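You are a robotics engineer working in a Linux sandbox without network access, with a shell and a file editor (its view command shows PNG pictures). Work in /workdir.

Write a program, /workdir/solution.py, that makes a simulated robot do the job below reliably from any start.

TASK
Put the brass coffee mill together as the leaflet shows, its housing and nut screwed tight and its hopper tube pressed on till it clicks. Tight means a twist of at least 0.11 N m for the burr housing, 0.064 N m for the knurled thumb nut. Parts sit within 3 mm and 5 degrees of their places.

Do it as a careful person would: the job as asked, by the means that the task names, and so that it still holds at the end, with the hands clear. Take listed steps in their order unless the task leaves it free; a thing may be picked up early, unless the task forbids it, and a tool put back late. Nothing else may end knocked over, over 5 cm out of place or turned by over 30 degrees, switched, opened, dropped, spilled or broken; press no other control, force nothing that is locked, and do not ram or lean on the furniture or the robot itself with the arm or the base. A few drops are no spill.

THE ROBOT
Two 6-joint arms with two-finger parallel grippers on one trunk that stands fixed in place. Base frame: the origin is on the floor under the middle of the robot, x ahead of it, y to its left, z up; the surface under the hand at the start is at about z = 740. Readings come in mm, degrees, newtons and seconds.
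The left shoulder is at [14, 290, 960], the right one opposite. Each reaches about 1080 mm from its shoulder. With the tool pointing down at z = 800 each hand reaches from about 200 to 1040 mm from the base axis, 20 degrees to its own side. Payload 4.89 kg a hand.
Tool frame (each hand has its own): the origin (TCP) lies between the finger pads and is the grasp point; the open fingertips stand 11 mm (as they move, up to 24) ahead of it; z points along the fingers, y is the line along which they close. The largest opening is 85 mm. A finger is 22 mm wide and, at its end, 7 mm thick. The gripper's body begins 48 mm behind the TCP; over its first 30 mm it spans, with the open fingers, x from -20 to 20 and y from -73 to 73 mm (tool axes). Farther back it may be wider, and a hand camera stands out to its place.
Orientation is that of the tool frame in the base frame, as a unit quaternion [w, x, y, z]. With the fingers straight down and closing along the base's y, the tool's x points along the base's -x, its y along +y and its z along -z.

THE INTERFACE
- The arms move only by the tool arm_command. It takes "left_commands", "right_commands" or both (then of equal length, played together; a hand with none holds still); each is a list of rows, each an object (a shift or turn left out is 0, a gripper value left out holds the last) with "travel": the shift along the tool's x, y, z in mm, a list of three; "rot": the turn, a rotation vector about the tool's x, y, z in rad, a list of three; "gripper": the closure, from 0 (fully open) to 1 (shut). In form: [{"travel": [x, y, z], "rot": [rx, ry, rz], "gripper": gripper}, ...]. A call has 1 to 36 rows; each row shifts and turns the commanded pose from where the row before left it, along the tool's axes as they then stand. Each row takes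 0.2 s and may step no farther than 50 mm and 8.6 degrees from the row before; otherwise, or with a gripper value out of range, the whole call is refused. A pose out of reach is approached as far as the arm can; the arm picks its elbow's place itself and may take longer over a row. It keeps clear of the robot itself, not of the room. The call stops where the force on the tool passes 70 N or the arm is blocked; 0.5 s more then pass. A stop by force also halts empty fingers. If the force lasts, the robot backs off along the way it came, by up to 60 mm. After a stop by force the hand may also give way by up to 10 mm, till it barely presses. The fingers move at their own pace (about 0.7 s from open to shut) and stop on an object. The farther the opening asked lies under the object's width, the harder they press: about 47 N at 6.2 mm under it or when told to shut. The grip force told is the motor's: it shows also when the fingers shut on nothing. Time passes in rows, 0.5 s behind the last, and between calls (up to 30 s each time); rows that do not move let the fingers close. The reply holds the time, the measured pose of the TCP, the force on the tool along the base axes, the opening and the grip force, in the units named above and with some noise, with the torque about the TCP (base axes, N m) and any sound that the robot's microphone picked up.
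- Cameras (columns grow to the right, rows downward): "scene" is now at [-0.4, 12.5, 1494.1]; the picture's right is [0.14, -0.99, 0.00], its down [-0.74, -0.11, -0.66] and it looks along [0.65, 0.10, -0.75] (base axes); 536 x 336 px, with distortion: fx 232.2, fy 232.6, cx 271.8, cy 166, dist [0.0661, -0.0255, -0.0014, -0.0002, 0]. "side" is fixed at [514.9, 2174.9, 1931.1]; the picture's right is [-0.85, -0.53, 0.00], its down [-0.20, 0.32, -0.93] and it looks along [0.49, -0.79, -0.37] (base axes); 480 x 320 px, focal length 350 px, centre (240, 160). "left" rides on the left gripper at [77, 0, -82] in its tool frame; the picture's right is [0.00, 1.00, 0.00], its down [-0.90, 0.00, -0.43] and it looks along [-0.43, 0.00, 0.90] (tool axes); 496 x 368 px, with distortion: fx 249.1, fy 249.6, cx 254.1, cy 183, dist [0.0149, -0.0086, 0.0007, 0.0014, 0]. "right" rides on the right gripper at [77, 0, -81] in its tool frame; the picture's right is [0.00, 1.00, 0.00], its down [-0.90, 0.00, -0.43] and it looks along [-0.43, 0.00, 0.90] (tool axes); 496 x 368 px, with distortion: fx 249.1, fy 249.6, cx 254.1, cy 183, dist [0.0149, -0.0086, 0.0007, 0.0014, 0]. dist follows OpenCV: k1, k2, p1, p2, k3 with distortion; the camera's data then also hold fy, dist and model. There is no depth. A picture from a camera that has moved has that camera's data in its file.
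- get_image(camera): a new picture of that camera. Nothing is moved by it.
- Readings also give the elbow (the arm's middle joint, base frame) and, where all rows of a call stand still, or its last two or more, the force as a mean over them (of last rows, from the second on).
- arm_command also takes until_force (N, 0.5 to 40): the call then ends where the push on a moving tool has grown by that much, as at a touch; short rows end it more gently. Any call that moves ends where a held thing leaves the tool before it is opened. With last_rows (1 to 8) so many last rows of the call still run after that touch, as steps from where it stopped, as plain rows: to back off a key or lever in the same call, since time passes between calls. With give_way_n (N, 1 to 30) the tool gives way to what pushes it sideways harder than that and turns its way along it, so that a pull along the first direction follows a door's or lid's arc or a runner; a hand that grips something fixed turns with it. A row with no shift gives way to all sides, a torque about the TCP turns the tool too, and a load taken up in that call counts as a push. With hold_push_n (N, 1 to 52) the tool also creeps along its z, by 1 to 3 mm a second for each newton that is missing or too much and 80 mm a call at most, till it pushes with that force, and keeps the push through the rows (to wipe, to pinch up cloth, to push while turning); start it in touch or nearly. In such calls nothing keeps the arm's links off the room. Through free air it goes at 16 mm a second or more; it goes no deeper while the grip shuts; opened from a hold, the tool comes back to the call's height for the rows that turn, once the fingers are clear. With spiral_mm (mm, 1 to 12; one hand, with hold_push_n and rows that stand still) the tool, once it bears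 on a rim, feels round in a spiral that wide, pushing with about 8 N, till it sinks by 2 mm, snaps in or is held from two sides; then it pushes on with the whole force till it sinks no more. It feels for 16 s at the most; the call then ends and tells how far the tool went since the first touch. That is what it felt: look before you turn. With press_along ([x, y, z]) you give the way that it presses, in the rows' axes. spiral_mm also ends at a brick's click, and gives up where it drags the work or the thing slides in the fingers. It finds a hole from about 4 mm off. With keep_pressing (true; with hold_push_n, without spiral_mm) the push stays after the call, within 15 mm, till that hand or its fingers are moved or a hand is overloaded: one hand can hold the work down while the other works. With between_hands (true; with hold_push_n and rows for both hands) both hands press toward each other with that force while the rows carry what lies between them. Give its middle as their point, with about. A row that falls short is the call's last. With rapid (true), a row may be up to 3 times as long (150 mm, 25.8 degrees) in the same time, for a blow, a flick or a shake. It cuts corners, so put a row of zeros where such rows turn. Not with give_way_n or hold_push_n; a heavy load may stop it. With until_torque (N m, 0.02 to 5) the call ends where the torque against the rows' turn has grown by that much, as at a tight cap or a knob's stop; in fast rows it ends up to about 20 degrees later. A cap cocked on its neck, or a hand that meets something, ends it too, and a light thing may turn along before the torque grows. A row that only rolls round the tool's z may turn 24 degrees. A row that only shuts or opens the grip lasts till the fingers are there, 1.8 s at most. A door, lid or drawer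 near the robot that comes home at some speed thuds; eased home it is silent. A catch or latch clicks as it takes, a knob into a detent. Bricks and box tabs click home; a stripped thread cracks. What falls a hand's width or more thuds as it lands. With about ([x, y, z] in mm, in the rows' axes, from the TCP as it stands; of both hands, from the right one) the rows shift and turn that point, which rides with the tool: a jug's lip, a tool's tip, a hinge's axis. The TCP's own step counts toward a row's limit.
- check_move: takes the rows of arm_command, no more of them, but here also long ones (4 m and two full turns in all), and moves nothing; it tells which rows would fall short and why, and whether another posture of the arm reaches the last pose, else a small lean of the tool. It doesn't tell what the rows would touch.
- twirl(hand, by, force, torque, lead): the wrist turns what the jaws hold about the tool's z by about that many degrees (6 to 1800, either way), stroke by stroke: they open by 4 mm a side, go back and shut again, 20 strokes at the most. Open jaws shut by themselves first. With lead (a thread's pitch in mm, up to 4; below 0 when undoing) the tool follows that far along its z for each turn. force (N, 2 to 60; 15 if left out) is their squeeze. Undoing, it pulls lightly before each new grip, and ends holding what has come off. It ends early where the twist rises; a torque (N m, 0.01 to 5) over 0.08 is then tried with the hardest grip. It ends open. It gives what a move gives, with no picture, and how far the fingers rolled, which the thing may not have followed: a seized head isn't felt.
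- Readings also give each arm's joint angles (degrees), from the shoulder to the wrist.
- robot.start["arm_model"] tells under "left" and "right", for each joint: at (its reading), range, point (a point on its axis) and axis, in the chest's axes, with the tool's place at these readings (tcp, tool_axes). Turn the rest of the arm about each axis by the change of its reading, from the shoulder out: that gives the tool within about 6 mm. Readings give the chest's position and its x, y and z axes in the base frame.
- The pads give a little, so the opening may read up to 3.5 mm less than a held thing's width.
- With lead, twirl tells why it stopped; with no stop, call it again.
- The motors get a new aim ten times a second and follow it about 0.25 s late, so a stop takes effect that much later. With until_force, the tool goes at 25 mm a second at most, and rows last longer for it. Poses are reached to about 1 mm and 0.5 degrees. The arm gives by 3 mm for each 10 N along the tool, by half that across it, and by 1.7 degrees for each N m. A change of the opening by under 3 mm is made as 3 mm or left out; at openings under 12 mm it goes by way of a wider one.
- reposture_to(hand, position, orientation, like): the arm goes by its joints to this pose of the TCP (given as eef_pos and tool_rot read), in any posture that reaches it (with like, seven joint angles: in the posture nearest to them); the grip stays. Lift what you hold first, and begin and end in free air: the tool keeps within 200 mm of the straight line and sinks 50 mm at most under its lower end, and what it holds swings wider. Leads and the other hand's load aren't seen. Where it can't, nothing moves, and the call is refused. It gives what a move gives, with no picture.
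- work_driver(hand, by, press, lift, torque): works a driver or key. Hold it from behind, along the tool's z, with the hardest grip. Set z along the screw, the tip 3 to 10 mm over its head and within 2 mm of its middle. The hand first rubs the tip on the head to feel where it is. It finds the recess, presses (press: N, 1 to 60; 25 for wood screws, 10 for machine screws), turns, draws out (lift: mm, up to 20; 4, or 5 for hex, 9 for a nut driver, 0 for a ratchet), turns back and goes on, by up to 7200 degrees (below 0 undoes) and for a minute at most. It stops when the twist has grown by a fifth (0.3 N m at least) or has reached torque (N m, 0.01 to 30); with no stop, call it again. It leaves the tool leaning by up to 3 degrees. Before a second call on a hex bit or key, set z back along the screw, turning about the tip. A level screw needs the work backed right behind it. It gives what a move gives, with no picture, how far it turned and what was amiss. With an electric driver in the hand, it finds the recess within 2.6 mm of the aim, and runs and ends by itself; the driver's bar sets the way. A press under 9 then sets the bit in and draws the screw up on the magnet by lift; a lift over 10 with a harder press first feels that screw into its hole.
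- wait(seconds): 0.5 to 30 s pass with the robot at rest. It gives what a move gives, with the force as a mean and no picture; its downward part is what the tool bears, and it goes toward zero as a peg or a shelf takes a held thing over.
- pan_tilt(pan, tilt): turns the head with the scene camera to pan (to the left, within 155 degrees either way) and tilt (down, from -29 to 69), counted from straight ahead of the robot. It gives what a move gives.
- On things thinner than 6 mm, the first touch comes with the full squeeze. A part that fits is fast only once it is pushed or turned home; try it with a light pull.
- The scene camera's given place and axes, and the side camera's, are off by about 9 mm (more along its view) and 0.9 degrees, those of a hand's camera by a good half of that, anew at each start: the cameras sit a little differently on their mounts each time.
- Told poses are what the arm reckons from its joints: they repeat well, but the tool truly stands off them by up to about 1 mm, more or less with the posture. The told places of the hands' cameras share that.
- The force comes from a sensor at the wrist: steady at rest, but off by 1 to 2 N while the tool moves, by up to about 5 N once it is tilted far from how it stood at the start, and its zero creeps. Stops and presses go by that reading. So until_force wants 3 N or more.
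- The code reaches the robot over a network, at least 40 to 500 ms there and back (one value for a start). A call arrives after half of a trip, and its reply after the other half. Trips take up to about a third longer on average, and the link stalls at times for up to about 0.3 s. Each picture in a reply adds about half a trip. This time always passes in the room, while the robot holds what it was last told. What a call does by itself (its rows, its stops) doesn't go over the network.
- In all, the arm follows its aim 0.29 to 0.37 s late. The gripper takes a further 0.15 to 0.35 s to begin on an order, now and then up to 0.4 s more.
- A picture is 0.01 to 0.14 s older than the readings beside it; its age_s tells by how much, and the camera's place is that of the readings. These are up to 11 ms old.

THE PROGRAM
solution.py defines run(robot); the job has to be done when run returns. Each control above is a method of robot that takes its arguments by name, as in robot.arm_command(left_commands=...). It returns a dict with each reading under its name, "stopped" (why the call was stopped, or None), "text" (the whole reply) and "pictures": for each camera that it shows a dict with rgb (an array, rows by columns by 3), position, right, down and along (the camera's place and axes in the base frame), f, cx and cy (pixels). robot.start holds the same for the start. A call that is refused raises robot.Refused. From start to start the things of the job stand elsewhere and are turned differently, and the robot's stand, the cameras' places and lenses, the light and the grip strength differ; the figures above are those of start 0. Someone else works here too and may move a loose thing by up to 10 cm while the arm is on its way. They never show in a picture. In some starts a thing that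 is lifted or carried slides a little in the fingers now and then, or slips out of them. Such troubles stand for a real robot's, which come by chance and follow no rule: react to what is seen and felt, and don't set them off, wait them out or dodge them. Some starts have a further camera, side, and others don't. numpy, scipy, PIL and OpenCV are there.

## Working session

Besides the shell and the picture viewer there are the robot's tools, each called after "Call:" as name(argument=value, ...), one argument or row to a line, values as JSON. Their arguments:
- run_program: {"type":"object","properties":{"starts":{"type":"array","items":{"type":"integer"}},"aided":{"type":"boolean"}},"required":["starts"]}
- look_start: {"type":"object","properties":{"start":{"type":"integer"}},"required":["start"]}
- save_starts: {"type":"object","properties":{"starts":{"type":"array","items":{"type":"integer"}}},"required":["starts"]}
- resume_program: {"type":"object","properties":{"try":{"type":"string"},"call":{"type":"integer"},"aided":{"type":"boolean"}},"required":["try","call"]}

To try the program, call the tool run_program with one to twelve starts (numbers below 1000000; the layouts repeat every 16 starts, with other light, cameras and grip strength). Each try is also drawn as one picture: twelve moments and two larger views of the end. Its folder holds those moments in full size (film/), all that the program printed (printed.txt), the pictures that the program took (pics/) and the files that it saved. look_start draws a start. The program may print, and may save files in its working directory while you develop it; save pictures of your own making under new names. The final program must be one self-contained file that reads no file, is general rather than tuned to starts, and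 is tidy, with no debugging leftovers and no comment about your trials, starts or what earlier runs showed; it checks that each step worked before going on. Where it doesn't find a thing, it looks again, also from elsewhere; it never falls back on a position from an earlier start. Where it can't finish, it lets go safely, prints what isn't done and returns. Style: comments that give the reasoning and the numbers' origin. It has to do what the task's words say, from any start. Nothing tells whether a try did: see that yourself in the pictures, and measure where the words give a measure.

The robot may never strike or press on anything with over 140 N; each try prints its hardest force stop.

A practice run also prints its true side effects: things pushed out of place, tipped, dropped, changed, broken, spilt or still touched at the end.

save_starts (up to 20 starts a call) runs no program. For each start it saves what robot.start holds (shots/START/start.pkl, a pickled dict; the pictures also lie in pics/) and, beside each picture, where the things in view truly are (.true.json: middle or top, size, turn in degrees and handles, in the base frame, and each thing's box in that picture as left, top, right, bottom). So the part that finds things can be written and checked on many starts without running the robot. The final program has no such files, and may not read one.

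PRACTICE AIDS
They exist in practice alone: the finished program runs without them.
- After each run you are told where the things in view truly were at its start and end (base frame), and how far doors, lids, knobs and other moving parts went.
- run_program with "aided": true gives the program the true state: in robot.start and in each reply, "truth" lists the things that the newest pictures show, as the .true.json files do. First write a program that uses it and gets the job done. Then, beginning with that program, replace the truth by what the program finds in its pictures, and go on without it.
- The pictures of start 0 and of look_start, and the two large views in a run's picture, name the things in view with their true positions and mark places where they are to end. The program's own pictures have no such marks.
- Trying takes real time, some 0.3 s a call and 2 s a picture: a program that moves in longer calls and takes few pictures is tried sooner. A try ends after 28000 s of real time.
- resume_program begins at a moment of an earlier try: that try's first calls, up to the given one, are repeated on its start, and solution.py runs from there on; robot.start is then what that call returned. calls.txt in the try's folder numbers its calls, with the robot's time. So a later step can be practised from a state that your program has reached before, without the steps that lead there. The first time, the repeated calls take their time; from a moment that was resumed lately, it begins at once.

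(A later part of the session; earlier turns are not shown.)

```bash
cd /workdir && cat src/p1*.py src/p2*.py
```

```text
"""Assembles the brass coffee mill in the order of its leaflet.

Cup, burr housing (screwed), spindle, ring burr, hopper tube (pressed till it clicks), lid,
crank, thumb nut (screwed).

All seeing is done with the two hand cameras. Colour blobs tell roughly where the parts lie;
the edges of small geometric models, fitted to close pictures, then tell exactly where a part is
on the table, in the fingers or on the mill. Every part is lowered under a force guard, and the
height at which it comes to rest tells whether it went in.

Units are mm, degrees, N and N m. A pose is a 4 x 4 matrix in the base frame. A part's own frame
has its origin in the middle of its underside and z along its axis, up as it sits in the mill.
"""
from collections import namedtuple
from contextlib import suppress
from functools import cached_property
from itertools import cycle, product
from operator import itemgetter

import cv2
import numpy as np
from numpy.linalg import inv, norm
from scipy.spatial.distance import cdist
from scipy.spatial.transform import Rotation

TABLE = 740.0
X, Y, Z = np.eye(3)
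first = itemgetter(0)


class Trouble(Exception):
    """A step did not work out; the message says why."""


class Missing(Trouble):
    """A part is not where it was thought to be, and has to be looked for."""

    def __init__(self, name, how):
        super().__init__(f"the {name} {how}")
        self.name = name


# ---------------------------------------------------------------------------------- geometry

def pose(position=(0, 0, 0), rotation=np.eye(3)):
    matrix = np.eye(4)
    matrix[:3, :3], matrix[:3, 3] = rotation, position
    return matrix


def turn(vector):
    """The rotation matrix of a rotation vector in degrees."""
    return Rotation.from_rotvec(vector, degrees=True).as_matrix()


def turn_of(rotation):
    return Rotation.from_matrix(rotation[:3, :3]).as_rotvec(degrees=True)


def shifted(frame, shift):
    return pose(shift) @ frame


def at_height(frame, height):
    return shifted(frame, (height - frame[2, 3]) * Z)


def turned(frame, vector, centre):
    """The pose turned by a rotation vector (base axes) about a point."""
    return pose(centre, turn(vector)) @ pose(-np.asarray(centre)) @ frame


def placed(frame, points):
    return np.asarray(points) @ frame[:3, :3].T + frame[:3, 3]


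def between(start, goal, share):
    rotation = start[:3, :3] @ turn(share * turn_of(inv(start) @ goal))
    return pose(start[:3, 3] + share * (goal[:3, 3] - start[:3, 3]), rotation)


def unit(vectors):
    return vectors / (norm(vectors, axis=-1, keepdims=True) + 1e-12)


def heading(vector):
    return np.degrees(np.arctan2(vector[1], vector[0]))


def direction(degrees):
    return turn(degrees * Z)[:, 0]


def wrapped(angle, period=360.0):
    return (angle + period / 2) % period - period / 2


def tilt(frame):
    return np.degrees(np.arccos(np.clip(frame[2, 2], -1, 1)))


def lies(frame):
    return abs(tilt(frame) - 90) < 45


def leaning(axis):
    """The least rotation that takes the vertical to an axis."""
    return turn(np.degrees(np.arccos(np.clip(unit(axis)[2], -1, 1))) * unit(np.cross(Z, axis)))


def levelled(frame):
    """The frame's rotation with its tilt taken out."""
    return leaning(frame[:3, 2]).T @ frame[:3, :3]


def attitude(yaw, pitch):
    """Tool axes with the fingers closing level: pointing down, then tipped by pitch towards the
    heading yaw. A negative pitch swings the camera up, over the fingertips."""
    return turn(yaw * Z) @ turn(-pitch * Y) @ np.diag([-1.0, 1.0, -1.0])


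def yaw_of(tool):
    return heading(tool[:3, 1]) - 90


# ------------------------------------------------------------------------------------ shapes

EDGE_SPACING = 1.5


def circle(radius, height, count):
    angles = np.linspace(0, 2 * np.pi, count, endpoint=False)
    return np.c_[radius * np.cos(angles), radius * np.sin(angles), np.full(count, height)]


def straight_edge(start, end):
    """Points along a straight edge, its corners left out, each with the edge's direction."""
    count = max(2, int(norm(end - start) / EDGE_SPACING))
    points = start + np.outer((np.arange(count) + 1) / (count + 1), end - start)
    return np.c_[points, np.tile(unit(end - start), (count, 1))]


class Turned:
    """A solid of revolution. Its outline lists (radius, height), up the outside and down the inside."""
    CELL = 0.2

    def __init__(self, outline, offset=0.0):
        self.outline, self.offset = np.array(outline, float), offset * X
        self.sides = list(zip(self.outline, np.roll(self.outline, -1, 0)))
        self.hulls = [np.vstack([circle(*low, 20), circle(*high, 20)]) + self.offset
                      for low, high in self.sides if high[1] > low[1]]
        ways = unit(np.roll(self.outline, -1, 0) - self.outline)
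        sharp = (ways * np.roll(ways, 1, 0)).sum(1) < np.cos(np.radians(25))
        rims = np.vstack([circle(r, z, max(20, int(2 * np.pi * r / EDGE_SPACING)))
                          for r, z in self.outline[sharp] if r > 0])
        self.rims = np.c_[rims + self.offset, unit(np.cross(Z, rims))]
        cells = np.round(self.outline / self.CELL).astype(np.int32)
        self.section = cv2.fillPoly(np.zeros(cells.max(0)[::-1] + 3, np.uint8), [cells], 1)
        self.section = cv2.erode(self.section, np.ones((3, 3), np.uint8)) > 0

    def edges(self, eye):
        """The rims, and the lines along which the flanks turn away from the eye."""
        eye, edges = eye - self.offset, [self.rims]
        for (r0, z0), (r1, z1) in self.sides:
            if z1 - z0 < 2:
                continue
            cosine = (r0 + (eye[2] - z0) * (r1 - r0) / (z1 - z0)) / (norm(eye[:2]) + 1e-9)
            for sign in (-1, 1) if abs(cosine) < 1 else ():
                out = direction(heading(eye) + sign * np.degrees(np.arccos(cosine)))
                edges.append(straight_edge(self.offset + r0 * out + z0 * Z, self.offset + r1 * out + z1 * Z))
        return np.vstack(edges)

    def contains(self, points):
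        column = np.round(norm((points - self.offset)[..., :2], axis=-1) / self.CELL).astype(int)
        row = np.round(points[..., 2] / self.CELL).astype(int)
        rows, columns = self.section.shape
        return (row > 0) & self.section[np.clip(row, 0, rows - 1), np.minimum(column, columns - 1)]


class Wire:
    """Bare straight edges, given as pairs of ends."""
    hulls = ()

    def __init__(self, *pairs):
        self.rims = np.vstack([straight_edge(*np.array(pair, float)) for pair in pairs])

    def edges(self, eye):
        return self.rims

    def contains(self, points):
        return np.zeros(points.shape[:-1], bool)


class Box(Wire):
    def __init__(self, x, y, z):
        corners = np.array([(a, b, c) for a in x for b in y for c in z], float)
        super().__init__(*[(a, b) for i, a in enumerate(corners) for b in corners[:i] if (a != b).sum() == 1])
        self.hulls, self.low, self.high = [corners], corners.min(0), corners.max(0)

    def contains(self, points):
        return ((points > self.low + 0.1) & (points < self.high - 0.1)).all(-1)


def sleeve(inner, outer, low, high):
    return Turned([(inner, low), (outer, low), (outer, high), (inner, high)])


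def fingertip(opening):
    """How far the fingertips stand ahead of the TCP; the linkage draws them back as they open."""
    return np.interp(opening, [0, 17, 38, 51, 68, 85], [24.2, 24.5, 23.3, 21.3, 17.1, 11.0])


def finger_shape(opening):
    """Pads, their backs and the links behind them: what the fingers hide from the camera."""
    tip, side = fingertip(opening), opening / 2
    boxes = [(11, 0, 7, 38, 0), (8, 7, 14, 42, 4), (14, 1, 22, 75, 39), (19, 22, 60, 75, 52)]
    return [Box((-half, half), (sign * (side + inner), sign * (side + outer)), (tip - back, tip - front))
            for half, inner, outer, back, front in boxes for sign in (-1, 1)]


# The edges of the wide open pads that the camera sees against the table (tool frame).
PAD_EDGES = [Wire(*[np.array(pair) * [1, sign, 1] for sign in (-1, 1) for pair in (
    [(10.3, 43, 8.5), (10.3, 48.5, 8.5)], [(-11, 42.6, -25), (-11, 42.6, 4)],
    [(-6, 42.6, 10.8), (6, 42.6, 10.8)], [(11, 49, 0), (11, 49, 6)])])]

# The parts' sizes were measured by triangulation in close pictures.
KNOB_REACH = 68.5
SQUARE_HOLE = [(3.3 * a, 3.3 * b, 14) for a, b in ((1, 1), (-1, 1), (-1, -1), (1, -1), (1, 1))]
SHAPES = {
    "cup": [Turned([(0, 0), (33, 0), (33, 3), (25.4, 6.9), (25.5, 45), (22.6, 45), (22.6, 2), (0, 2)])],
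    "housing": [Turned([(17, 0), (22.3, 0), (22.3, 8), (25.2, 8), (25.5, 25), (22.5, 25), (22.5, 33),
                        (20.4, 33), (20.4, 19), (17, 19)]),
                Turned([(3.3, 3), (6.5, 3), (6.5, 15), (4.3, 15)])],
    "spindle": [Turned([(0, 0), (3, 1), (3, 14), (14.2, 14), (7.5, 36), (4.4, 36), (4.4, 112), (0, 112)]),
                Box((-3.1, 3.1), (-3.1, 3.1), (112, 123)),
                Turned([(0, 123), (2.9, 123), (2.9, 135), (2.1, 136), (0, 136)])],
    "ring": [Turned([(15.5, 0), (20, 0), (19.9, 24), (10.8, 24)])],
    "tube": [sleeve(22.9, 25.5, 0, 75), sleeve(4.8, 9.3, 59.5, 65.5)],
    "lid": [Turned([(19, 0), (22, 0), (22, 6), (25.5, 6), (25.5, 14), (16, 18.5), (4.7, 21), (4.7, 15), (19, 10)])],
    "crank": [Box((-8, 8), (-8, 8), (0, 14)), Wire(*zip(SQUARE_HOLE, SQUARE_HOLE[1:])),
              Box((8, 76), (-6, 6), (0, 3)),
              Turned([(0, 3), (7, 3), (9.5, 12), (9.5, 27), (6, 32), (0, 32)], KNOB_REACH)],
    "nut": [Turned([(4, 0), (9.7, 0), (9.7, 13), (3, 13), (3, 4)])],
    "block": [Box((-35, 35), (-35, 35), (0, 19))],
}
# The height of each part's underside in the finished mill, in the leaflet's order.
SEAT = {"cup": 0, "housing": 36, "spindle": 39, "ring": 55, "tube": 61, "lid": 130, "crank": 151, "nut": 165}
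BODY = ("cup", "housing", "ring", "tube", "lid")
REVERSIBLE = ("housing", "ring", "tube", "lid", "nut")    # these look much the same end for end


def joined(names):
    """The shape of parts put together. The flush seams on its flank do not show, so they are no edges."""
    solids = [Turned(solid.outline + [0, SEAT[name]]) for name in names for solid in SHAPES[name]]
    brim = max(z for solid in solids for r, z in solid.outline if r > 25)
    for solid in solids:
        radii, heights = norm(solid.rims[:, :2], axis=1), solid.rims[:, 2]
        solid.rims = solid.rims[(radii < 25) | (heights < 10) | (heights >= brim)]
    return solids


def cloud(shape):
    """Points some 8 mm apart all over a shape, for judging clearances."""
    hulls = [hull for solid in shape for hull in solid.hulls]
    points = np.vstack([np.linspace(hull, np.roll(hull, by, 0), 12).reshape(-1, 3)
                        for hull in hulls for by in (1, 2, len(hull) // 2)])
    return points[np.unique(points // 8, axis=0, return_index=True)[1]]


SHAPES.update({"mill up to the " + last: joined(BODY[:BODY.index(last) + 1]) for last in BODY[1:]})
CLOUD = {name: cloud(shape) for name, shape in SHAPES.items()}
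CORNERS = {name: np.vstack([hull for solid in shape for hull in solid.hulls]) for name, shape in SHAPES.items()}
MIDDLE = {name: (corners.min(0) + corners.max(0)) / 2 for name, corners in CORNERS.items()}
HEIGHT = {name: corners[:, 2].max() for name, corners in CORNERS.items()}
STUFF = {**dict.fromkeys(SHAPES, "brass"), "spindle": "steel", "ring": "steel", "crank": "steel", "block": "wood"}


def bottom(name, frame):
    return placed(frame, CORNERS[name])[:, 2].min()


def top(name, frame):
    return placed(frame, CORNERS[name])[:, 2].max()
```

```bash
cd /workdir && cat src/p3*.py
```

```text
# ------------------------------------------------------------------------------ edge fitting

# How far a fit may shift (mm) and turn (degrees) a part that rests on the table.
ON_TABLE = (3, 3, 0.5, 0, 0, 5)
SEEN = 0.36    # a fit's support is 0.5 to 0.9 on the part itself, 0.1 on bare table, 0.3 amid other parts
FAINT = 0.27   # the fluted spindle, and parts on their sides, get as little as 0.3


def sample(image, pixels):
    """The image's values at an array of (column, row) pairs."""
    flat = pixels.reshape(len(pixels), -1, 2).astype(np.float32)
    values = cv2.remap(image, flat, None, cv2.INTER_LINEAR)
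    return values.reshape(pixels.shape[:-1] + image.shape[2:])


class View:
    """A picture of a hand camera, with all that is needed to measure in it."""

    def __init__(self, picture, mount, tool, opening):
        self.rgb = np.asarray(picture["rgb"], np.float32)
        axes = np.array([picture["right"], picture["down"], picture["along"]]).T
        self.told = pose(picture["position"], Rotation.from_matrix(axes).as_matrix())
        self.mount, self.tool = mount, tool
        self.fingers = (finger_shape(opening), tool)
        self.focal = np.array([picture["f"], picture.get("fy", picture["f"])])
        self.centre = np.array([picture["cx"], picture["cy"]])
        self.distortion = np.array(picture.get("dist", np.zeros(5)), float)

    @property
    def pose(self):
        return self.told @ self.mount

    def project(self, points):
        local = placed(inv(self.pose), points)
        ideal = local[..., :2] / np.maximum(local[..., 2:], 0.1 * norm(local, axis=-1, keepdims=True))
        x, y = np.moveaxis(ideal, -1, 0)
        k1, k2, p1, p2, k3 = self.distortion
        r2 = x * x + y * y
        gain = 1 + r2 * (k1 + r2 * (k2 + r2 * k3))
        bent = np.stack([x * gain + 2 * p1 * x * y + p2 * (r2 + 2 * x * x),
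                         y * gain + p1 * (r2 + 2 * y * y) + 2 * p2 * x * y], -1)
        # Beyond the picture's corners the distortion formula would fold back into the picture.
        return np.where(r2[..., None] < 2.2, bent, ideal) * self.focal + self.centre

    def on_level(self, pixel, height):
        """The point at that height which is seen at the pixel."""
        ideal = cv2.undistortPoints(((pixel - self.centre) / self.focal).reshape(1, 1, 2), np.eye(3), self.distortion)
        ray = self.pose[:3, :3] @ np.append(ideal, 1)
        return self.pose[:3, 3] + ray * (height - self.pose[2, 3]) / min(ray[2], -1e-3)

    def shows(self, pixels, margin=2):
        return ((pixels >= margin) & (pixels <= np.array(self.rgb.shape[1::-1]) - 1 - margin)).all(-1)

    @cached_property
    def colours(self):
        return colour_masks(self)

    @cached_property
    def slopes(self):
        """Products of the colour gradients (xx, xy, yy), in units of the picture's own grain."""
        smooth = cv2.GaussianBlur(self.rgb, (0, 0), 0.7)
        dx, dy = cv2.Scharr(smooth, -1, 1, 0), cv2.Scharr(smooth, -1, 0, 1)
        products = np.dstack([(dx * dx).sum(2), (dx * dy).sum(2), (dy * dy).sum(2)])
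        return products / max(np.median(products[..., 0] + products[..., 2]), 48.0 ** 2)

    def slope(self, pixels, normals):
        """How steeply the colour changes across each normal; pixels has a row of places per normal."""
        nx, ny = normals[:, :1], normals[:, 1:]
        xx, xy, yy = np.moveaxis(sample(self.slopes, pixels), -1, 0)
        return np.sqrt(np.maximum(xx * nx * nx + 2 * xy * nx * ny + yy * ny * ny, 0))

    def edge_at(self, pixels, normals):
        """From 0 to 1: how clearly an edge with these normals runs through the pixels."""
        clear = self.slope(pixels, normals) - 1.5 * self.slope(pixels, normals[:, ::-1] * [1, -1])
        return np.maximum(clear, 0) / (np.maximum(clear, 0) + 3)


class Contour:
    """The edges of a shape at a pose, as far as they can be seen in a view."""

    def __init__(self, view, shape, frame, others=(), bare=False):
        self.view = view
        eye = view.pose[:3, 3]
        self.edges = np.vstack([solid.edges(placed(inv(frame), eye)) for solid in shape])
        # An edge that is seen nearly end on keeps fewer of its points, as it has fewer pixels.
        lengths = norm(np.cross(self.edges[:, 3:], unit(self.edges[:, :3] - placed(inv(frame), eye))), axis=1)
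        self.edges = self.edges[np.diff(np.cumsum(lengths) // 1, prepend=0) > 0]
        points = placed(frame, self.edges[:, :3])
        steps = np.r_[0.7, np.arange(1.5, 40, 1.5), np.arange(40, 160, 3.0)]
        sight = points[:, None] + unit(eye - points)[:, None] * steps[:, None]
        seen = view.shows(view.project(points), 5)
        for solids, where in [] if bare else [(shape, frame), view.fingers, *others]:
            for solid in solids:
                seen[seen] = ~solid.contains(placed(inv(where), sight[seen])).any(1)
        self.edges = self.edges[seen & (seen.sum() >= 8)]    # fewer points than that tell nothing
        self.put(frame)

    def __len__(self):
        return len(self.edges)

    def put(self, frame):
        """Sets pixels and normals, and pull: pixels along the normal per mm of each base axis."""
        self.points = placed(frame, self.edges[:, :3])
        self.pixels = self.view.project(self.points)
        per_mm = np.stack([self.view.project(self.points + axis) - self.pixels for axis in (X, Y, Z)], -1)
        along = np.einsum("nij,nj->ni", per_mm, self.edges[:, 3:] @ frame[:3, :3].T)
        self.normals = unit(along[:, ::-1] * [1, -1])
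        self.pull = np.einsum("ni,nij->nj", self.normals, per_mm)
        self.per_mm = per_mm

    def support(self, shifts=np.zeros((1, 3))):
        """For each shift of the shape, the share of its edges that the picture bears out."""
        if not len(self):
            return np.zeros(len(shifts))
        pixels = self.pixels[:, None] + np.einsum("nij,sj->nsi", self.per_mm, shifts)
        return self.view.edge_at(pixels, self.normals).mean(0)

    def gaps(self, reach):
        """Pixels along each normal to the picture's nearest strong edge, and a weight for each."""
        steps = np.arange(-reach - 1, reach + 1.1, 0.5)
        places = self.pixels[:, None] + self.normals[:, None] * steps[:, None]
        slope = self.view.slope(places, self.normals)
        before, peak, after = slope[:, :-4], slope[:, 2:-2], slope[:, 4:]
        merit = peak * np.exp(-(steps[2:-2] / reach) ** 2) * ((peak >= slope[:, 1:-3]) & (peak >= slope[:, 3:-1]))
        best = np.arange(len(places)), merit.argmax(1)
        bend = np.maximum(2 * peak[best] - before[best] - after[best], 1e-3)
        gaps = steps[2:-2][best[1]] + np.clip((after[best] - before[best]) / (2 * bend), -0.5, 0.5)
        clear = self.view.edge_at(places[:, 2:-2][best][:, None], self.normals)[:, 0]
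        return gaps, clear ** 2 * (merit[best] > 0) / (1 + (3 * gaps / reach) ** 2) ** 2

    def closeness(self):
        """Like support, but sharp enough to tell poses apart that differ by a pixel."""
        return self.gaps(3)[1].mean() if len(self) else 0

    def motion(self, centre):
        """Pixels along the normals per mm of shift and per degree of turn about a centre."""
        return np.c_[self.pull, np.radians(np.cross(self.points - centre, self.pull))]


def stepped(frame, step):
    return shifted(turned(frame, step[3:], frame[:3, 3]), step[:3])


def refine(contours, frame, play, reaches=(3, 3, 2, 2, 1.5, 1.5)):
    """Moves a pose till its contours lie on the pictures' edges. The rows of play are the shifts
    and turns (mm, degrees) by which the pose may well be wrong; it is held in all other ways."""
    play = np.atleast_2d(np.diag(play) if np.ndim(play) == 1 else play)
    contours = list(filter(len, contours))
    used = np.zeros(len(play))
    for reach in reaches:
        normal, right = np.eye(len(play)), -used
        for contour in contours:
            contour.put(frame)
            gaps, weights = contour.gaps(reach)
            motion = contour.motion(frame[:3, 3]) @ play.T
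            normal = normal + motion.T @ (motion * weights[:, None])
            right = right + motion.T @ (gaps * weights)
        step = np.linalg.solve(normal, right)
        used += step
        frame = stepped(frame, step @ play)
    for contour in contours:
        contour.put(frame)
    return frame


def grid(one, other, reach, step):
    """Shifts along two axes, out to a reach."""
    span = np.arange(-round(reach / step), round(reach / step) + 1) * step
    pairs = np.array([(a, b) for a in span for b in span if np.hypot(a, b) <= reach + 1e-6])
    return pairs @ [one, other]


def fit(view, shape, guess, reach, play, others=(), axes=(X, Y)):
    """The pose within reach of a guess that the picture bears out best, and its contour."""
    pixel = norm(guess[:3, 3] - view.pose[:3, 3]) / view.focal[0]
    shifts = grid(*axes, reach, max(pixel, reach / 20))
    guess = shifted(guess, shifts[Contour(view, shape, guess, others).support(shifts).argmax()])
    contour = Contour(view, shape, guess, others)
    return refine([contour], guess, play), contour


def locate(view, shape, guesses, *arguments, **options):
    """The best fit from any of several guesses, and its support."""
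    fits = [fit(view, shape, guess, *arguments, **options) for guess in guesses]
    frame, contour = max(fits, key=lambda pair: pair[1].closeness())
    return frame, contour.support()[0]


def calibrate(views, parts):
    """Corrects the mounting of the camera that took these views, with open jaws. The fingertips
    fix where it sits; parts (name: pose) that it saw from several places fix where it points."""
    mount = views[0].mount
    bodies = [(None, [Contour(view, PAD_EDGES, view.tool, bare=True) for view in views])]
    for name, frame in parts.items():
        bodies.append((frame, [Contour(view, SHAPES[name], frame) for view in views]))
    play = np.r_[[5.0] * 3, [0.5 if parts else 0.05] * 3, np.tile([10, 10, 0.5, 0, 0, 5], len(parts))]
    used = np.zeros(len(play))
    for reach in (3, 3, 3, 2, 2, 2, 1.5, 1.5):
        normal, right = np.eye(len(play)), -used
        for index, (frame, contours) in enumerate(bodies):
            for contour in filter(len, contours):
                contour.put(frame if index else contour.view.tool)
                gaps, weights = contour.gaps(reach)
                camera = contour.view.pose
                motion = np.zeros((len(gaps), len(play)))
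                if index:
                    motion[:, 6 * index:6 * index + 6] = contour.motion(frame[:3, 3])
                else:
                    weights /= len(views)    # the fingers show the same thing in every view
                motion[:, :6] = -contour.motion(camera[:3, 3]) @ np.kron(np.eye(2), camera[:3, :3])
                motion *= play
                normal = normal + motion.T @ (motion * weights[:, None])
                right = right + motion.T @ (gaps * weights)
        step = np.linalg.solve(normal, right)
        used += step
        steps = (step * play).reshape(-1, 6)
        mount[:] = mount @ pose(steps[0, :3], turn(steps[0, 3:]))
        bodies[1:] = [(stepped(frame, step), contours) for (frame, contours), step in zip(bodies[1:], steps[1:])]


def calibrate_roughly(views):
    """A first correction of the mounting, which may be off by 20 mm, from the fingertips alone."""
    mount, shifts, trials = views[0].mount, grid(X, Y, 13, 0.6), []
    for depth in np.arange(-27, 27.1, 1.5):
        mount[:] = pose(depth * Z)
        support = sum(Contour(view, PAD_EDGES, view.tool, bare=True).support(shifts @ view.pose[:3, :3].T)
                      for view in views)
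        trials.append((support.max(), depth * Z - shifts[support.argmax()]))
    mount[:] = pose(max(trials, key=first)[1])
    calibrate(views, {})


# ------------------------------------------------------------------- finding parts by colour

def colour_masks(view):
    """Where the picture shows table, brass, wood, steel and dark things. Hues are taken relative
    to the table's, the greenest large surface, so the light and the camera's cast drop out."""
    smooth = cv2.GaussianBlur(view.rgb, (0, 0), 0.9) + 8
    light = smooth[..., 1]
    red, yellow = np.log(smooth[..., 0] / light), np.log(light / smooth[..., 2])
    lit = light > 0.5 * np.percentile(light, 70)
    table = lit & (red <= np.percentile(red[lit], 15))
    for _ in range(3):
        red, yellow = red - np.median(red[table]), yellow - np.median(yellow[table])
        table = lit & (abs(red) < 0.07) & (abs(yellow) < 0.12)
    near = cv2.GaussianBlur(np.dstack([light * table, table]), (0, 0), 20)
    shade = light * (near[..., 1] + 1e-4) / (near[..., 0] + 1e-4 * np.median(light[table]))
    brass = ((yellow > 0.35) & (yellow > 0.9 * red)) | ((shade > 1.25) & (yellow > 0.06))
    wood = (red > 0.36) & ~brass
    steel = (yellow < -0.09) & (red - yellow > 0.2) & (shade > 0.4) & ~wood
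    return {"table": table, "brass": brass, "wood": wood, "steel": steel, "dark": (shade < 0.55) & ~brass}


def silhouette(view, shape, frame, window=np.s_[0:, 0:]):
    """Where a shape covers the picture, or a window of it."""
    mask = np.zeros(view.rgb[window].shape[:2], np.uint8)
    for hull in (hull for solid in shape for hull in solid.hulls):
        pixels = view.project(placed(frame, hull)) - [window[1].start, window[0].start]
        cv2.fillConvexPoly(mask, cv2.convexHull(np.round(8 * pixels).astype(np.int32)), 1, shift=3)
    return mask > 0


def knob_tint(view, frame):
    """How much redder a crank is where its wooden knob belongs than at its hub."""
    ends = np.array([circle(5, 7, 12), circle(5, 18, 12) + KNOB_REACH * X])
    red, _, blue = sample(view.rgb, view.project(placed(frame, ends))).mean(1).T + 4
    return red[1] / blue[1] - red[0] / blue[0]


class Blob:
    """A patch of foreign colour, with its holes filled."""

    def __init__(self, view, border, ground):
        self.view = view
        column, row, width, height = cv2.boundingRect(border)
        margin = max(width, height)
        self.corner = np.maximum([column - margin, row - margin], 0)
        self.window = np.s_[self.corner[1]:row + height + margin, self.corner[0]:column + width + margin]
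        mask = cv2.fillPoly(np.zeros(view.rgb[self.window].shape[:2], np.uint8), [border - self.corner], 1)
        around = cv2.dilate(mask, np.ones((13, 13), np.uint8)) > cv2.dilate(mask, np.ones((7, 7), np.uint8))
        self.mask = mask > 0
        self.middle = np.argwhere(self.mask).mean(0)[::-1] + self.corner
        self.share = {stuff: found[self.window][self.mask].mean() for stuff, found in view.colours.items()}
        self.grounded = ground[self.window][around].mean() > 0.35

    def outline(self, name, frame):
        return silhouette(self.view, SHAPES[name], frame, self.window)

    def match(self, name, rotation, lift):
        """How well the part, turned like that and so far over the table, covers the blob (0 to 1), and where."""
        frame = shifted(resting(name, rotation, (0, 0)), lift * Z)
        middle = placed(frame, MIDDLE[name])
        target = self.view.on_level(self.middle, middle[2])
        frame = shifted(frame, target - middle)
        drawn = np.argwhere(self.outline(name, frame))
        if len(drawn):
            frame = shifted(frame, target - self.view.on_level(drawn.mean(0)[::-1] + self.corner, middle[2]))
        drawn = self.outline(name, frame)
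        cover = (drawn & self.mask).sum() / (drawn | self.mask).sum()
        # Lid and housing have nearly one outline, but the housing shows steel and table inside.
        if name in ("lid", "housing") and (self.share["brass"] > 0.88) != (name == "lid"):
            cover -= 0.25
        if name == "crank" and knob_tint(self.view, frame) < 0:
            cover -= 0.25
        return cover, frame


def blobs_in(view, known):
    """The blobs on the table that neither the picture's border nor a finger cuts off. The known
    things (name: pose) are blanked out, since what is sought may have rolled up against one."""
    fingers = silhouette(view, *view.fingers)
    blanks = {name: cv2.dilate(np.uint8(silhouette(view, SHAPES[name], frame)), None) for name, frame in known.items()}
    block = blanks.pop("block", np.uint8(0)) > 0    # of this only the wood is blanked, as a part may lie on it
    masks = {**view.colours, "wood": view.colours["wood"] & ~block}
    # What is thinner than 5 pixels is a seam of the table, unless it is bright steel: a shaft or an arm.
    for stuffs, least in (("brass", "wood"), 5), (("steel", "dark", "wood"), 5), (("steel", "wood"), 2), (("steel",), 2):
        mask = np.any([masks[stuff] for stuff in stuffs], 0).astype(np.uint8)
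        mask = cv2.morphologyEx(mask, cv2.MORPH_CLOSE, np.ones((3, 3), np.uint8))
        for name in blanks:
            mask &= ~(blanks[name] * (STUFF[name] in stuffs))
        mask = cv2.morphologyEx(mask, cv2.MORPH_OPEN, cv2.getStructuringElement(cv2.MORPH_ELLIPSE, (least, least)))
        for border in cv2.findContours(mask, cv2.RETR_EXTERNAL, cv2.CHAIN_APPROX_SIMPLE)[0]:
            columns, rows = border[:, 0].T
            if 40 < cv2.contourArea(border) < 20000 and view.shows(border).all() and not fingers[rows, columns].any():
                blob = Blob(view, border, masks["table"] | block)
                if blob.grounded:
                    yield blob


def resting(name, rotation, place):
    """The pose of a part that lies on the table, turned like that, with its middle over a place."""
    middle = rotation @ MIDDLE[name]
    return pose([place[0] - middle[0], place[1] - middle[1], TABLE - (CORNERS[name] @ rotation[2]).min()], rotation)


def resting_turns(name, fallen):
    """The sides on which a part may lie: as it was laid out, or any if it has fallen. For each
    side, the rotations that differ in outline."""
    yaws = [turn(yaw * Z) for yaw in range(0, 360, 15)]
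    if name == "block":
        return [yaws[:6]]
    if name == "crank":
        return [yaws @ turn(roll * X) for roll in ((0, -90, 90) if fallen else (0,))]
    lying = yaws @ turn({"cup": 100, "spindle": 95}.get(name, 90) * Y)    # a wide foot tips the axis down
    if name == "spindle":
        return [lying]
    if fallen and name in SEAT:
        return [[np.eye(3)], [turn(180 * X)], lying]
    return [[np.eye(3)]] + [lying] * (name == "tube")


def variants(name, frame, fallen):
    """Poses that a blob's outline can hardly tell apart: a little turned, or end for end."""
    yaws = [-5, 0, 5] if lies(frame) or name in ("crank", "block") else [0]
    if fallen and lies(frame) and name in REVERSIBLE:
        yaws += [175, 180, 185]
    return [turned(frame, yaw * Z, placed(frame, MIDDLE[name])) for yaw in yaws]


def engraving(view, frame):
    """How much more of the engraved band shows on a tube's upper half, where it belongs, than on
    its lower half (-1 to 1)."""
    facing = heading(placed(inv(frame), view.pose[:3, 3]))
    flank = np.array([25.5 * direction(facing + angle) for angle in range(-45, 46, 3)])
    roughness = []
    for start in (43, 16):    # the band spans 45 to 57 mm of the tube's 75
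        points = flank[:, None] + np.outer(np.arange(start, start + 16.1, 1), Z)
        light = np.log(sample(view.rgb, view.project(placed(frame, points))).sum(2) + 20)
        roughness.append(abs(2 * light[:, 2:-2] - light[:, 4:] - light[:, :-4]).mean())
    return (roughness[0] - roughness[1]) / (sum(roughness) + 1e-6)


def judge(views, name, guesses, known):
    """The best of some guessed poses, and its support in the three nearest views that show it."""
    shape, others = SHAPES[name], [(SHAPES[other], frame) for other, frame in known.items()]
    clear = [view for view in views if view.shows(view.project(placed(guesses[0], CORNERS[name]))).all()
             and not (silhouette(view, shape, guesses[0]) & silhouette(view, *view.fingers)).any()]
    clear.sort(key=lambda view: norm(view.pose[:3, 3] - guesses[0][:3, 3]))
    if not clear:
        return guesses[0], -np.inf
    fits = max(([fit(view, shape, guess, 10, ON_TABLE, others) for view in clear[:3]] for guess in guesses),
               key=lambda fits: sum(contour.closeness() for _, contour in fits))
    frame = fits[0][0]
    if name == "tube" and sum(engraving(contour.view, where) for where, contour in fits) < -0.3:
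        frame = turned(frame, 180 * frame[:3, 0], placed(frame, MIDDLE[name]))
    return frame, np.mean([contour.support() for _, contour in fits])


def detect(views, names, known, fallen=False, near=None, least=SEEN):
    """Rough poses of the named parts on the table, among the known ones (name: pose), and if
    so asked only near a point. Each blob suggests poses, and the edges judge them."""
    blobs = [blob for view in views for blob in blobs_in(view, known)]
    sides = [(name, rotations) for name in names for rotations in resting_turns(name, fallen)]
    claims = []
    for (name, rotations), lift in product(sides, [0, HEIGHT["block"]] if "block" in known else [0]):
        matches = [max((blob.match(name, rotation, lift) for rotation in rotations), key=first)
                   for blob in blobs if blob.share[STUFF[name]] > 0.2]
        places = []
        for cover, frame in sorted(matches, key=first, reverse=True):
            place = placed(frame, MIDDLE[name])
            wanted = near is None or norm((place - near)[:2]) < 60
            borne = not lift or abs(placed(inv(known["block"]), place)[:2]).max() < 38
            if wanted and borne and cover > 0.45 and all(norm(place - other) > 15 for other in places):
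                places.append(place)
                frame, support = judge(views, name, variants(name, frame, fallen), known)
                claims += [(cover + support, name, frame)] * bool(support > least)
    found = {}
    for merit, name, frame in sorted(claims, key=first, reverse=True):
        gaps = [norm(placed(frame, MIDDLE[name]) - placed(where, MIDDLE[other])) for other, where in found.items()]
        if merit > least + 0.54 and name not in found and min(gaps, default=np.inf) > 30:
            found[name] = frame
            if name == "block":    # the upright spindle makes no blob of its own
                frame, support = judge(views, "spindle", [shifted(frame, 5 * Z)], {**known, **found})
                if support > 0.25:    # the wood's grain alone gives about 0.1
                    found["spindle"] = frame
    return found


def map_table(views, known):
    """Points along the top of whatever may stand behind the visible table (the leaflet there is
    265 mm high), and places on it that are 60 mm from its border and from things that are not known."""
    cells = np.stack(np.meshgrid(np.arange(300, 1300, 10.0), np.arange(-900, 901, 10.0), TABLE, indexing="ij"), -1)[:, :, 0]
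    votes = 0
    for view in views:
        drawn = np.any([silhouette(view, SHAPES[name], frame) for name, frame in known.items()], axis=0)
        vote = ((view.colours["table"] | drawn) - 0.4) * ~silhouette(view, *view.fingers)
        votes += sample(cv2.blur(vote, (9, 9)), view.project(cells))
    bare = cv2.medianBlur(np.uint8(votes > 0), 5)
    table = cv2.morphologyEx(bare, cv2.MORPH_CLOSE, np.ones((11, 11), np.uint8))
    border = cv2.dilate(table, np.ones((3, 3), np.uint8)) > table
    behind = np.cumsum(table, 0) > 15
    return cells[border & behind] + 265 * Z, cells[cv2.distanceTransform(bare, cv2.DIST_L2, 5) > 6]
```

```bash
cd /workdir && cat src/p4*.py
```

```text
# -------------------------------------------------------------------------------------- arms

FULL_OPENING = 85.2
# Link sizes, read off robot.start["arm_model"].
SHOULDER = np.array([60.0, 420.0, 960.0])
UPPER_ARM, FOREARM, ARM_OFFSET, WRIST_LINK, HAND_LENGTH = 425.0, 392.0, 134.0, 100.0, 242.0
# The joints' ranges, less a margin that also keeps off the stretched elbow and the straight wrist.
JOINT_LOW = np.array([-100, -60, 16, -50, 18, -170])
JOINT_HIGH = np.array([100, 100, 150, 260, 162, 170])
CAMERA, SIGHT = np.array([77, 0, -82]), np.array([-0.43, 0, 0.9])    # the hand camera's place and axis
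ROW_TIME = 0.2
ROWS_PER_CALL = 36
GIVE = np.array([0.15, 0.15, 0.42])    # mm per N, measured with the tool pointing down

# A part in the fingers: its pose in the tool frame and its width between the pads.
Load = namedtuple("Load", "name frame width")


def stretch(place):
    """How far the farther shoulder is from a place."""
    return np.hypot(place[0] - SHOULDER[0], abs(place[1]) + SHOULDER[1])


def hand_balls(opening):
    """Balls (x, y, z, radius) in the tool frame that wrap the gripper and its camera."""
    tip, side = fingertip(opening), opening / 2
    finger = [(x, side + 3.5, tip - back, 6.5) for x in (-5.5, 5.5) for back in (5, 15)]
    finger += [(0, side + 7, tip - 31, 13), (0, side + 13, tip - 50, 17), (0, 30 + side / 2, -50, 24)]
    body = [(0, 0, -68, 22), (0, 0, -105, 42), (0, 0, -150, 44), (0, 0, -195, 46),
            (-38, 0, -97, 25), (50, 0, -95, 16), (77, 0, -86, 21)]
    return np.array(finger + [(x, -y, z, r) for x, y, z, r in finger] + body)


class Arm:
    """One arm: its kinematics, its readings and the rows that move it."""

    def __init__(self, robot, readings, name):
        self.robot, self.readings, self.name = robot, readings, name
        self.side = 1 if name == "left" else -1
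        self.shoulder = SHOULDER * [1, self.side, 1]
        self.aim = self.pose      # rows add to the commanded pose, so that is kept track of
        self.mount = np.eye(4)    # the camera's true pose in the frame of its told one
        self.home = pose([430, self.side * 560, 1060], attitude(0, 0))    # out of the other arm's way
        self.station = self.aim   # where it waits while the other arm works
        self.load = None
        self.stopped, self.heard = None, ""

    @property
    def pose(self):
        w, x, y, z = self.readings[self.name + "_tool_rot"]
        return pose(self.readings[self.name + "_eef_pos"], Rotation.from_quat([x, y, z, w]).as_matrix())

    @property
    def opening(self):
        return self.readings[self.name + "_grip_width"]

    @property
    def force(self):
        return np.array(self.readings.get(self.name + "_mean force", self.readings[self.name + "_wrist_force"]))

    @property
    def torque(self):
        """About the vertical; it grows where a clockwise turn is resisted."""
        return self.readings[self.name + "_torque"][2]

    @property
    def roll(self):
        """The wrist's last joint, counted in the sense of a turn about the tool's z."""
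        return -self.side * self.readings[self.name + "_joint angles"][6]

    def posture(self, tool):
        """The six joint angles for a tool pose and balls along the links, or None if out of range."""
        wrist = tool[:3, 3] - HAND_LENGTH * tool[:3, 2] - self.shoulder
        if norm(wrist[:2]) < 2 * ARM_OFFSET:
            return None
        swing = np.arctan2(wrist[1], wrist[0]) + self.side * np.arcsin(ARM_OFFSET / norm(wrist[:2]))
        out = np.array([np.cos(swing), np.sin(swing), 0])
        across = np.array([-out[1], out[0], 0])
        link = unit(np.cross(tool[:3, 2], across))
        knuckle = wrist - WRIST_LINK * link
        cosine = (knuckle @ out) ** 2 + knuckle[2] ** 2 - UPPER_ARM ** 2 - FOREARM ** 2
        cosine /= 2 * UPPER_ARM * FOREARM
        if abs(cosine) > 1:
            return None
        bend = np.arccos(cosine)
        lean = np.arctan2(knuckle @ out, knuckle[2]) - np.arctan2(FOREARM * np.sin(bend), UPPER_ARM + FOREARM * cosine)
        back = -self.side * tool[:3, 2]
        joints = np.degrees([-self.side * swing, lean, bend, lean + bend + np.arctan2(link[2], link @ out),
                             np.arccos(np.clip(back @ across, -1, 1)),
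                             np.arctan2(np.cross(-link, tool[:3, 0]) @ back, -link @ tool[:3, 0])])
        if (joints < JOINT_LOW).any() or (joints > JOINT_HIGH).any():
            return None
        elbow = UPPER_ARM * (np.sin(lean) * out + np.cos(lean) * Z)
        corner = knuckle - (knuckle @ across) * across
        centres = np.vstack([np.linspace(elbow, corner, 6), np.linspace(corner, knuckle, 3)[1:],
                             np.linspace(knuckle, wrist, 3)[1:]]) + self.shoulder
        return joints, np.c_[centres, np.full(len(centres), 57.0)]

    def balls(self, tool, opening):
        """Balls in the base frame that wrap hand and arm, or None if the pose is out of range."""
        posture = self.posture(tool)
        if posture is None:
            return None
        hand = hand_balls(min(opening, FULL_OPENING))
        return np.vstack([np.c_[placed(tool, hand[:, :3]), hand[:, 3]], posture[1]])

    def call(self, control, **arguments):
        try:
            reply = getattr(self.robot, control)(**arguments)
        except self.robot.Refused as refusal:
            self.aim = self.pose
            raise Trouble(f"the {self.name} arm refuses a move ({refusal})") from refusal
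        self.readings.update(reply)
        self.stopped = reply["stopped"]
        self.heard += str(reply.get("heard") or "")
        if self.stopped:    # the robot then goes on from where the tool comes to rest
            if "until_force" not in arguments:    # after a fast move it is still swinging
                self.readings.update(self.robot.wait(seconds=0.5))
            self.aim = self.pose

    def row_to(self, goal):
        """One row. The robot rounds rows to 0.1 mm, so the aim is advanced by the rounded row."""
        step = inv(self.aim) @ goal
        travel, rot = np.round(step[:3, 3], 1), np.round(np.radians(turn_of(step)), 3)
        if abs(rot[2]) > np.radians(8.3):    # only a pure roll may be that fast
            rot[:2] = 0
        self.aim = self.aim @ pose(travel, turn(np.degrees(rot)))
        return {"travel": travel.tolist(), "rot": rot.tolist()}

    def move(self, *goals, speed=150.0, opening=None, rest=0, **options):
        """Straight lines through the goals; returns whether the call ran to its end."""
        rows = []
        for goal in goals:
            start = self.aim
            swing = turn_of(inv(start) @ goal)
            way = norm(goal[:3, 3] - start[:3, 3])
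            rolls = norm(swing[:2]) < 0.3 and way < 0.02 * abs(swing[2])
            time = max(way / speed, norm(swing) / (115 if rolls else 40))    # rows of 24 or 8.6 degrees
            count = int(np.ceil(time / ROW_TIME - 1e-3))
            rows += [self.row_to(between(start, goal, (k + 1) / count)) for k in range(count)]
        rows += [{} for _ in range(rest if rows else max(rest, 1))]
        if opening is not None:
            rows[0]["gripper"] = float(np.clip(1 - opening / FULL_OPENING, 0, 1))
        for done in range(0, len(rows), ROWS_PER_CALL):
            self.call("arm_command", **{self.name + "_commands": rows[done:done + ROWS_PER_CALL]}, **options)
            self.check_load()
            if self.stopped:
                return False
        return True

    def trim(self):
        """Small errors add up over the rows. Out of touch, the reading shows where they have led."""
        miss = self.pose[:3, 3] - self.aim[:3, 3]
        askew = norm(turn_of(inv(self.aim) @ self.pose)) > 1.2
        if askew or abs(miss).max() > 0.8:    # up to that, it is the arm's own scatter
            goal, self.aim = self.aim, self.pose if askew else shifted(self.aim, miss)
            self.move(goal, rest=1)

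    def rise(self, height, **options):
        return self.move(shifted(self.aim, height * Z), **options)

    def jaws(self, opening):
        self.move(opening=opening)

    def spin(self, angle, lead=0.0, **options):
        """Rolls the tool about its own z, advancing by lead per turn."""
        steps = np.linspace(0, angle, int(abs(angle) / 92) + 2)[1:]
        return self.move(*[self.aim @ pose(lead * step / 360 * Z, turn(step * Z)) for step in steps], **options)

    def wind(self, torque):
        """Rolls the tool on in small steps; returns whether it came to read that torque at rest."""
        for _ in range(12):
            self.spin(3)
            if self.torque >= torque:
                return True
        return False

    def centre(self, point, place):
        """Brings a point (tool frame) over a place. The arm only stops at whole
        millimetres, so the last fraction is made up by leaning the hand, by a degree at most."""
        for _ in range(3):
            lever = self.pose[:3, :3] @ point
            miss = (place - placed(self.pose, point)) * [1, 1, 0]
            if abs(miss).max() > 0.6:
                self.move(shifted(self.aim, np.round(miss)))
            elif norm(miss) > 0.2 and lever[2] < -20:
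                lean = np.degrees(np.cross(lever[2] * Z, miss)) / lever[2] ** 2
                self.move(turned(self.aim, lean, self.aim[:3, 3]))

    def bear(self, push, zero):
        """Bears down with that force and no sideways load; zero is the force read out of touch."""
        for _ in range(3):
            miss = push * Z - (self.force - zero)
            if norm(miss) > 2.5:
                self.move(shifted(self.aim, -GIVE * miss), speed=25, rest=2)

    def ease(self):
        """Takes back a push, so that the hand does not spring down when it lets go."""
        bent = self.pose[2, 3] - self.aim[2, 3]
        if bent > 0.7:
            self.rise(bent, speed=40)

    @property
    def held(self):
        """The pose of the part in the fingers."""
        return self.pose @ self.load.frame

    def check_load(self):
        """The pads give by up to 3.5 mm, and a spindle may have slid on to its thinner end."""
        if self.load:
            name, _, width = self.load
            if not (3 if name == "spindle" else width - 3.6) < self.opening < width + 2:
                self.load = None
                raise Missing(name, "is not in the fingers")

    def release(self, width):
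        self.load = None
        self.ease()
        self.jaws(width + 16)

    def look(self):
        picture = self.robot.get_image(camera=self.name)["pictures"][self.name]
        return View(picture, self.mount, self.pose, self.opening)
```

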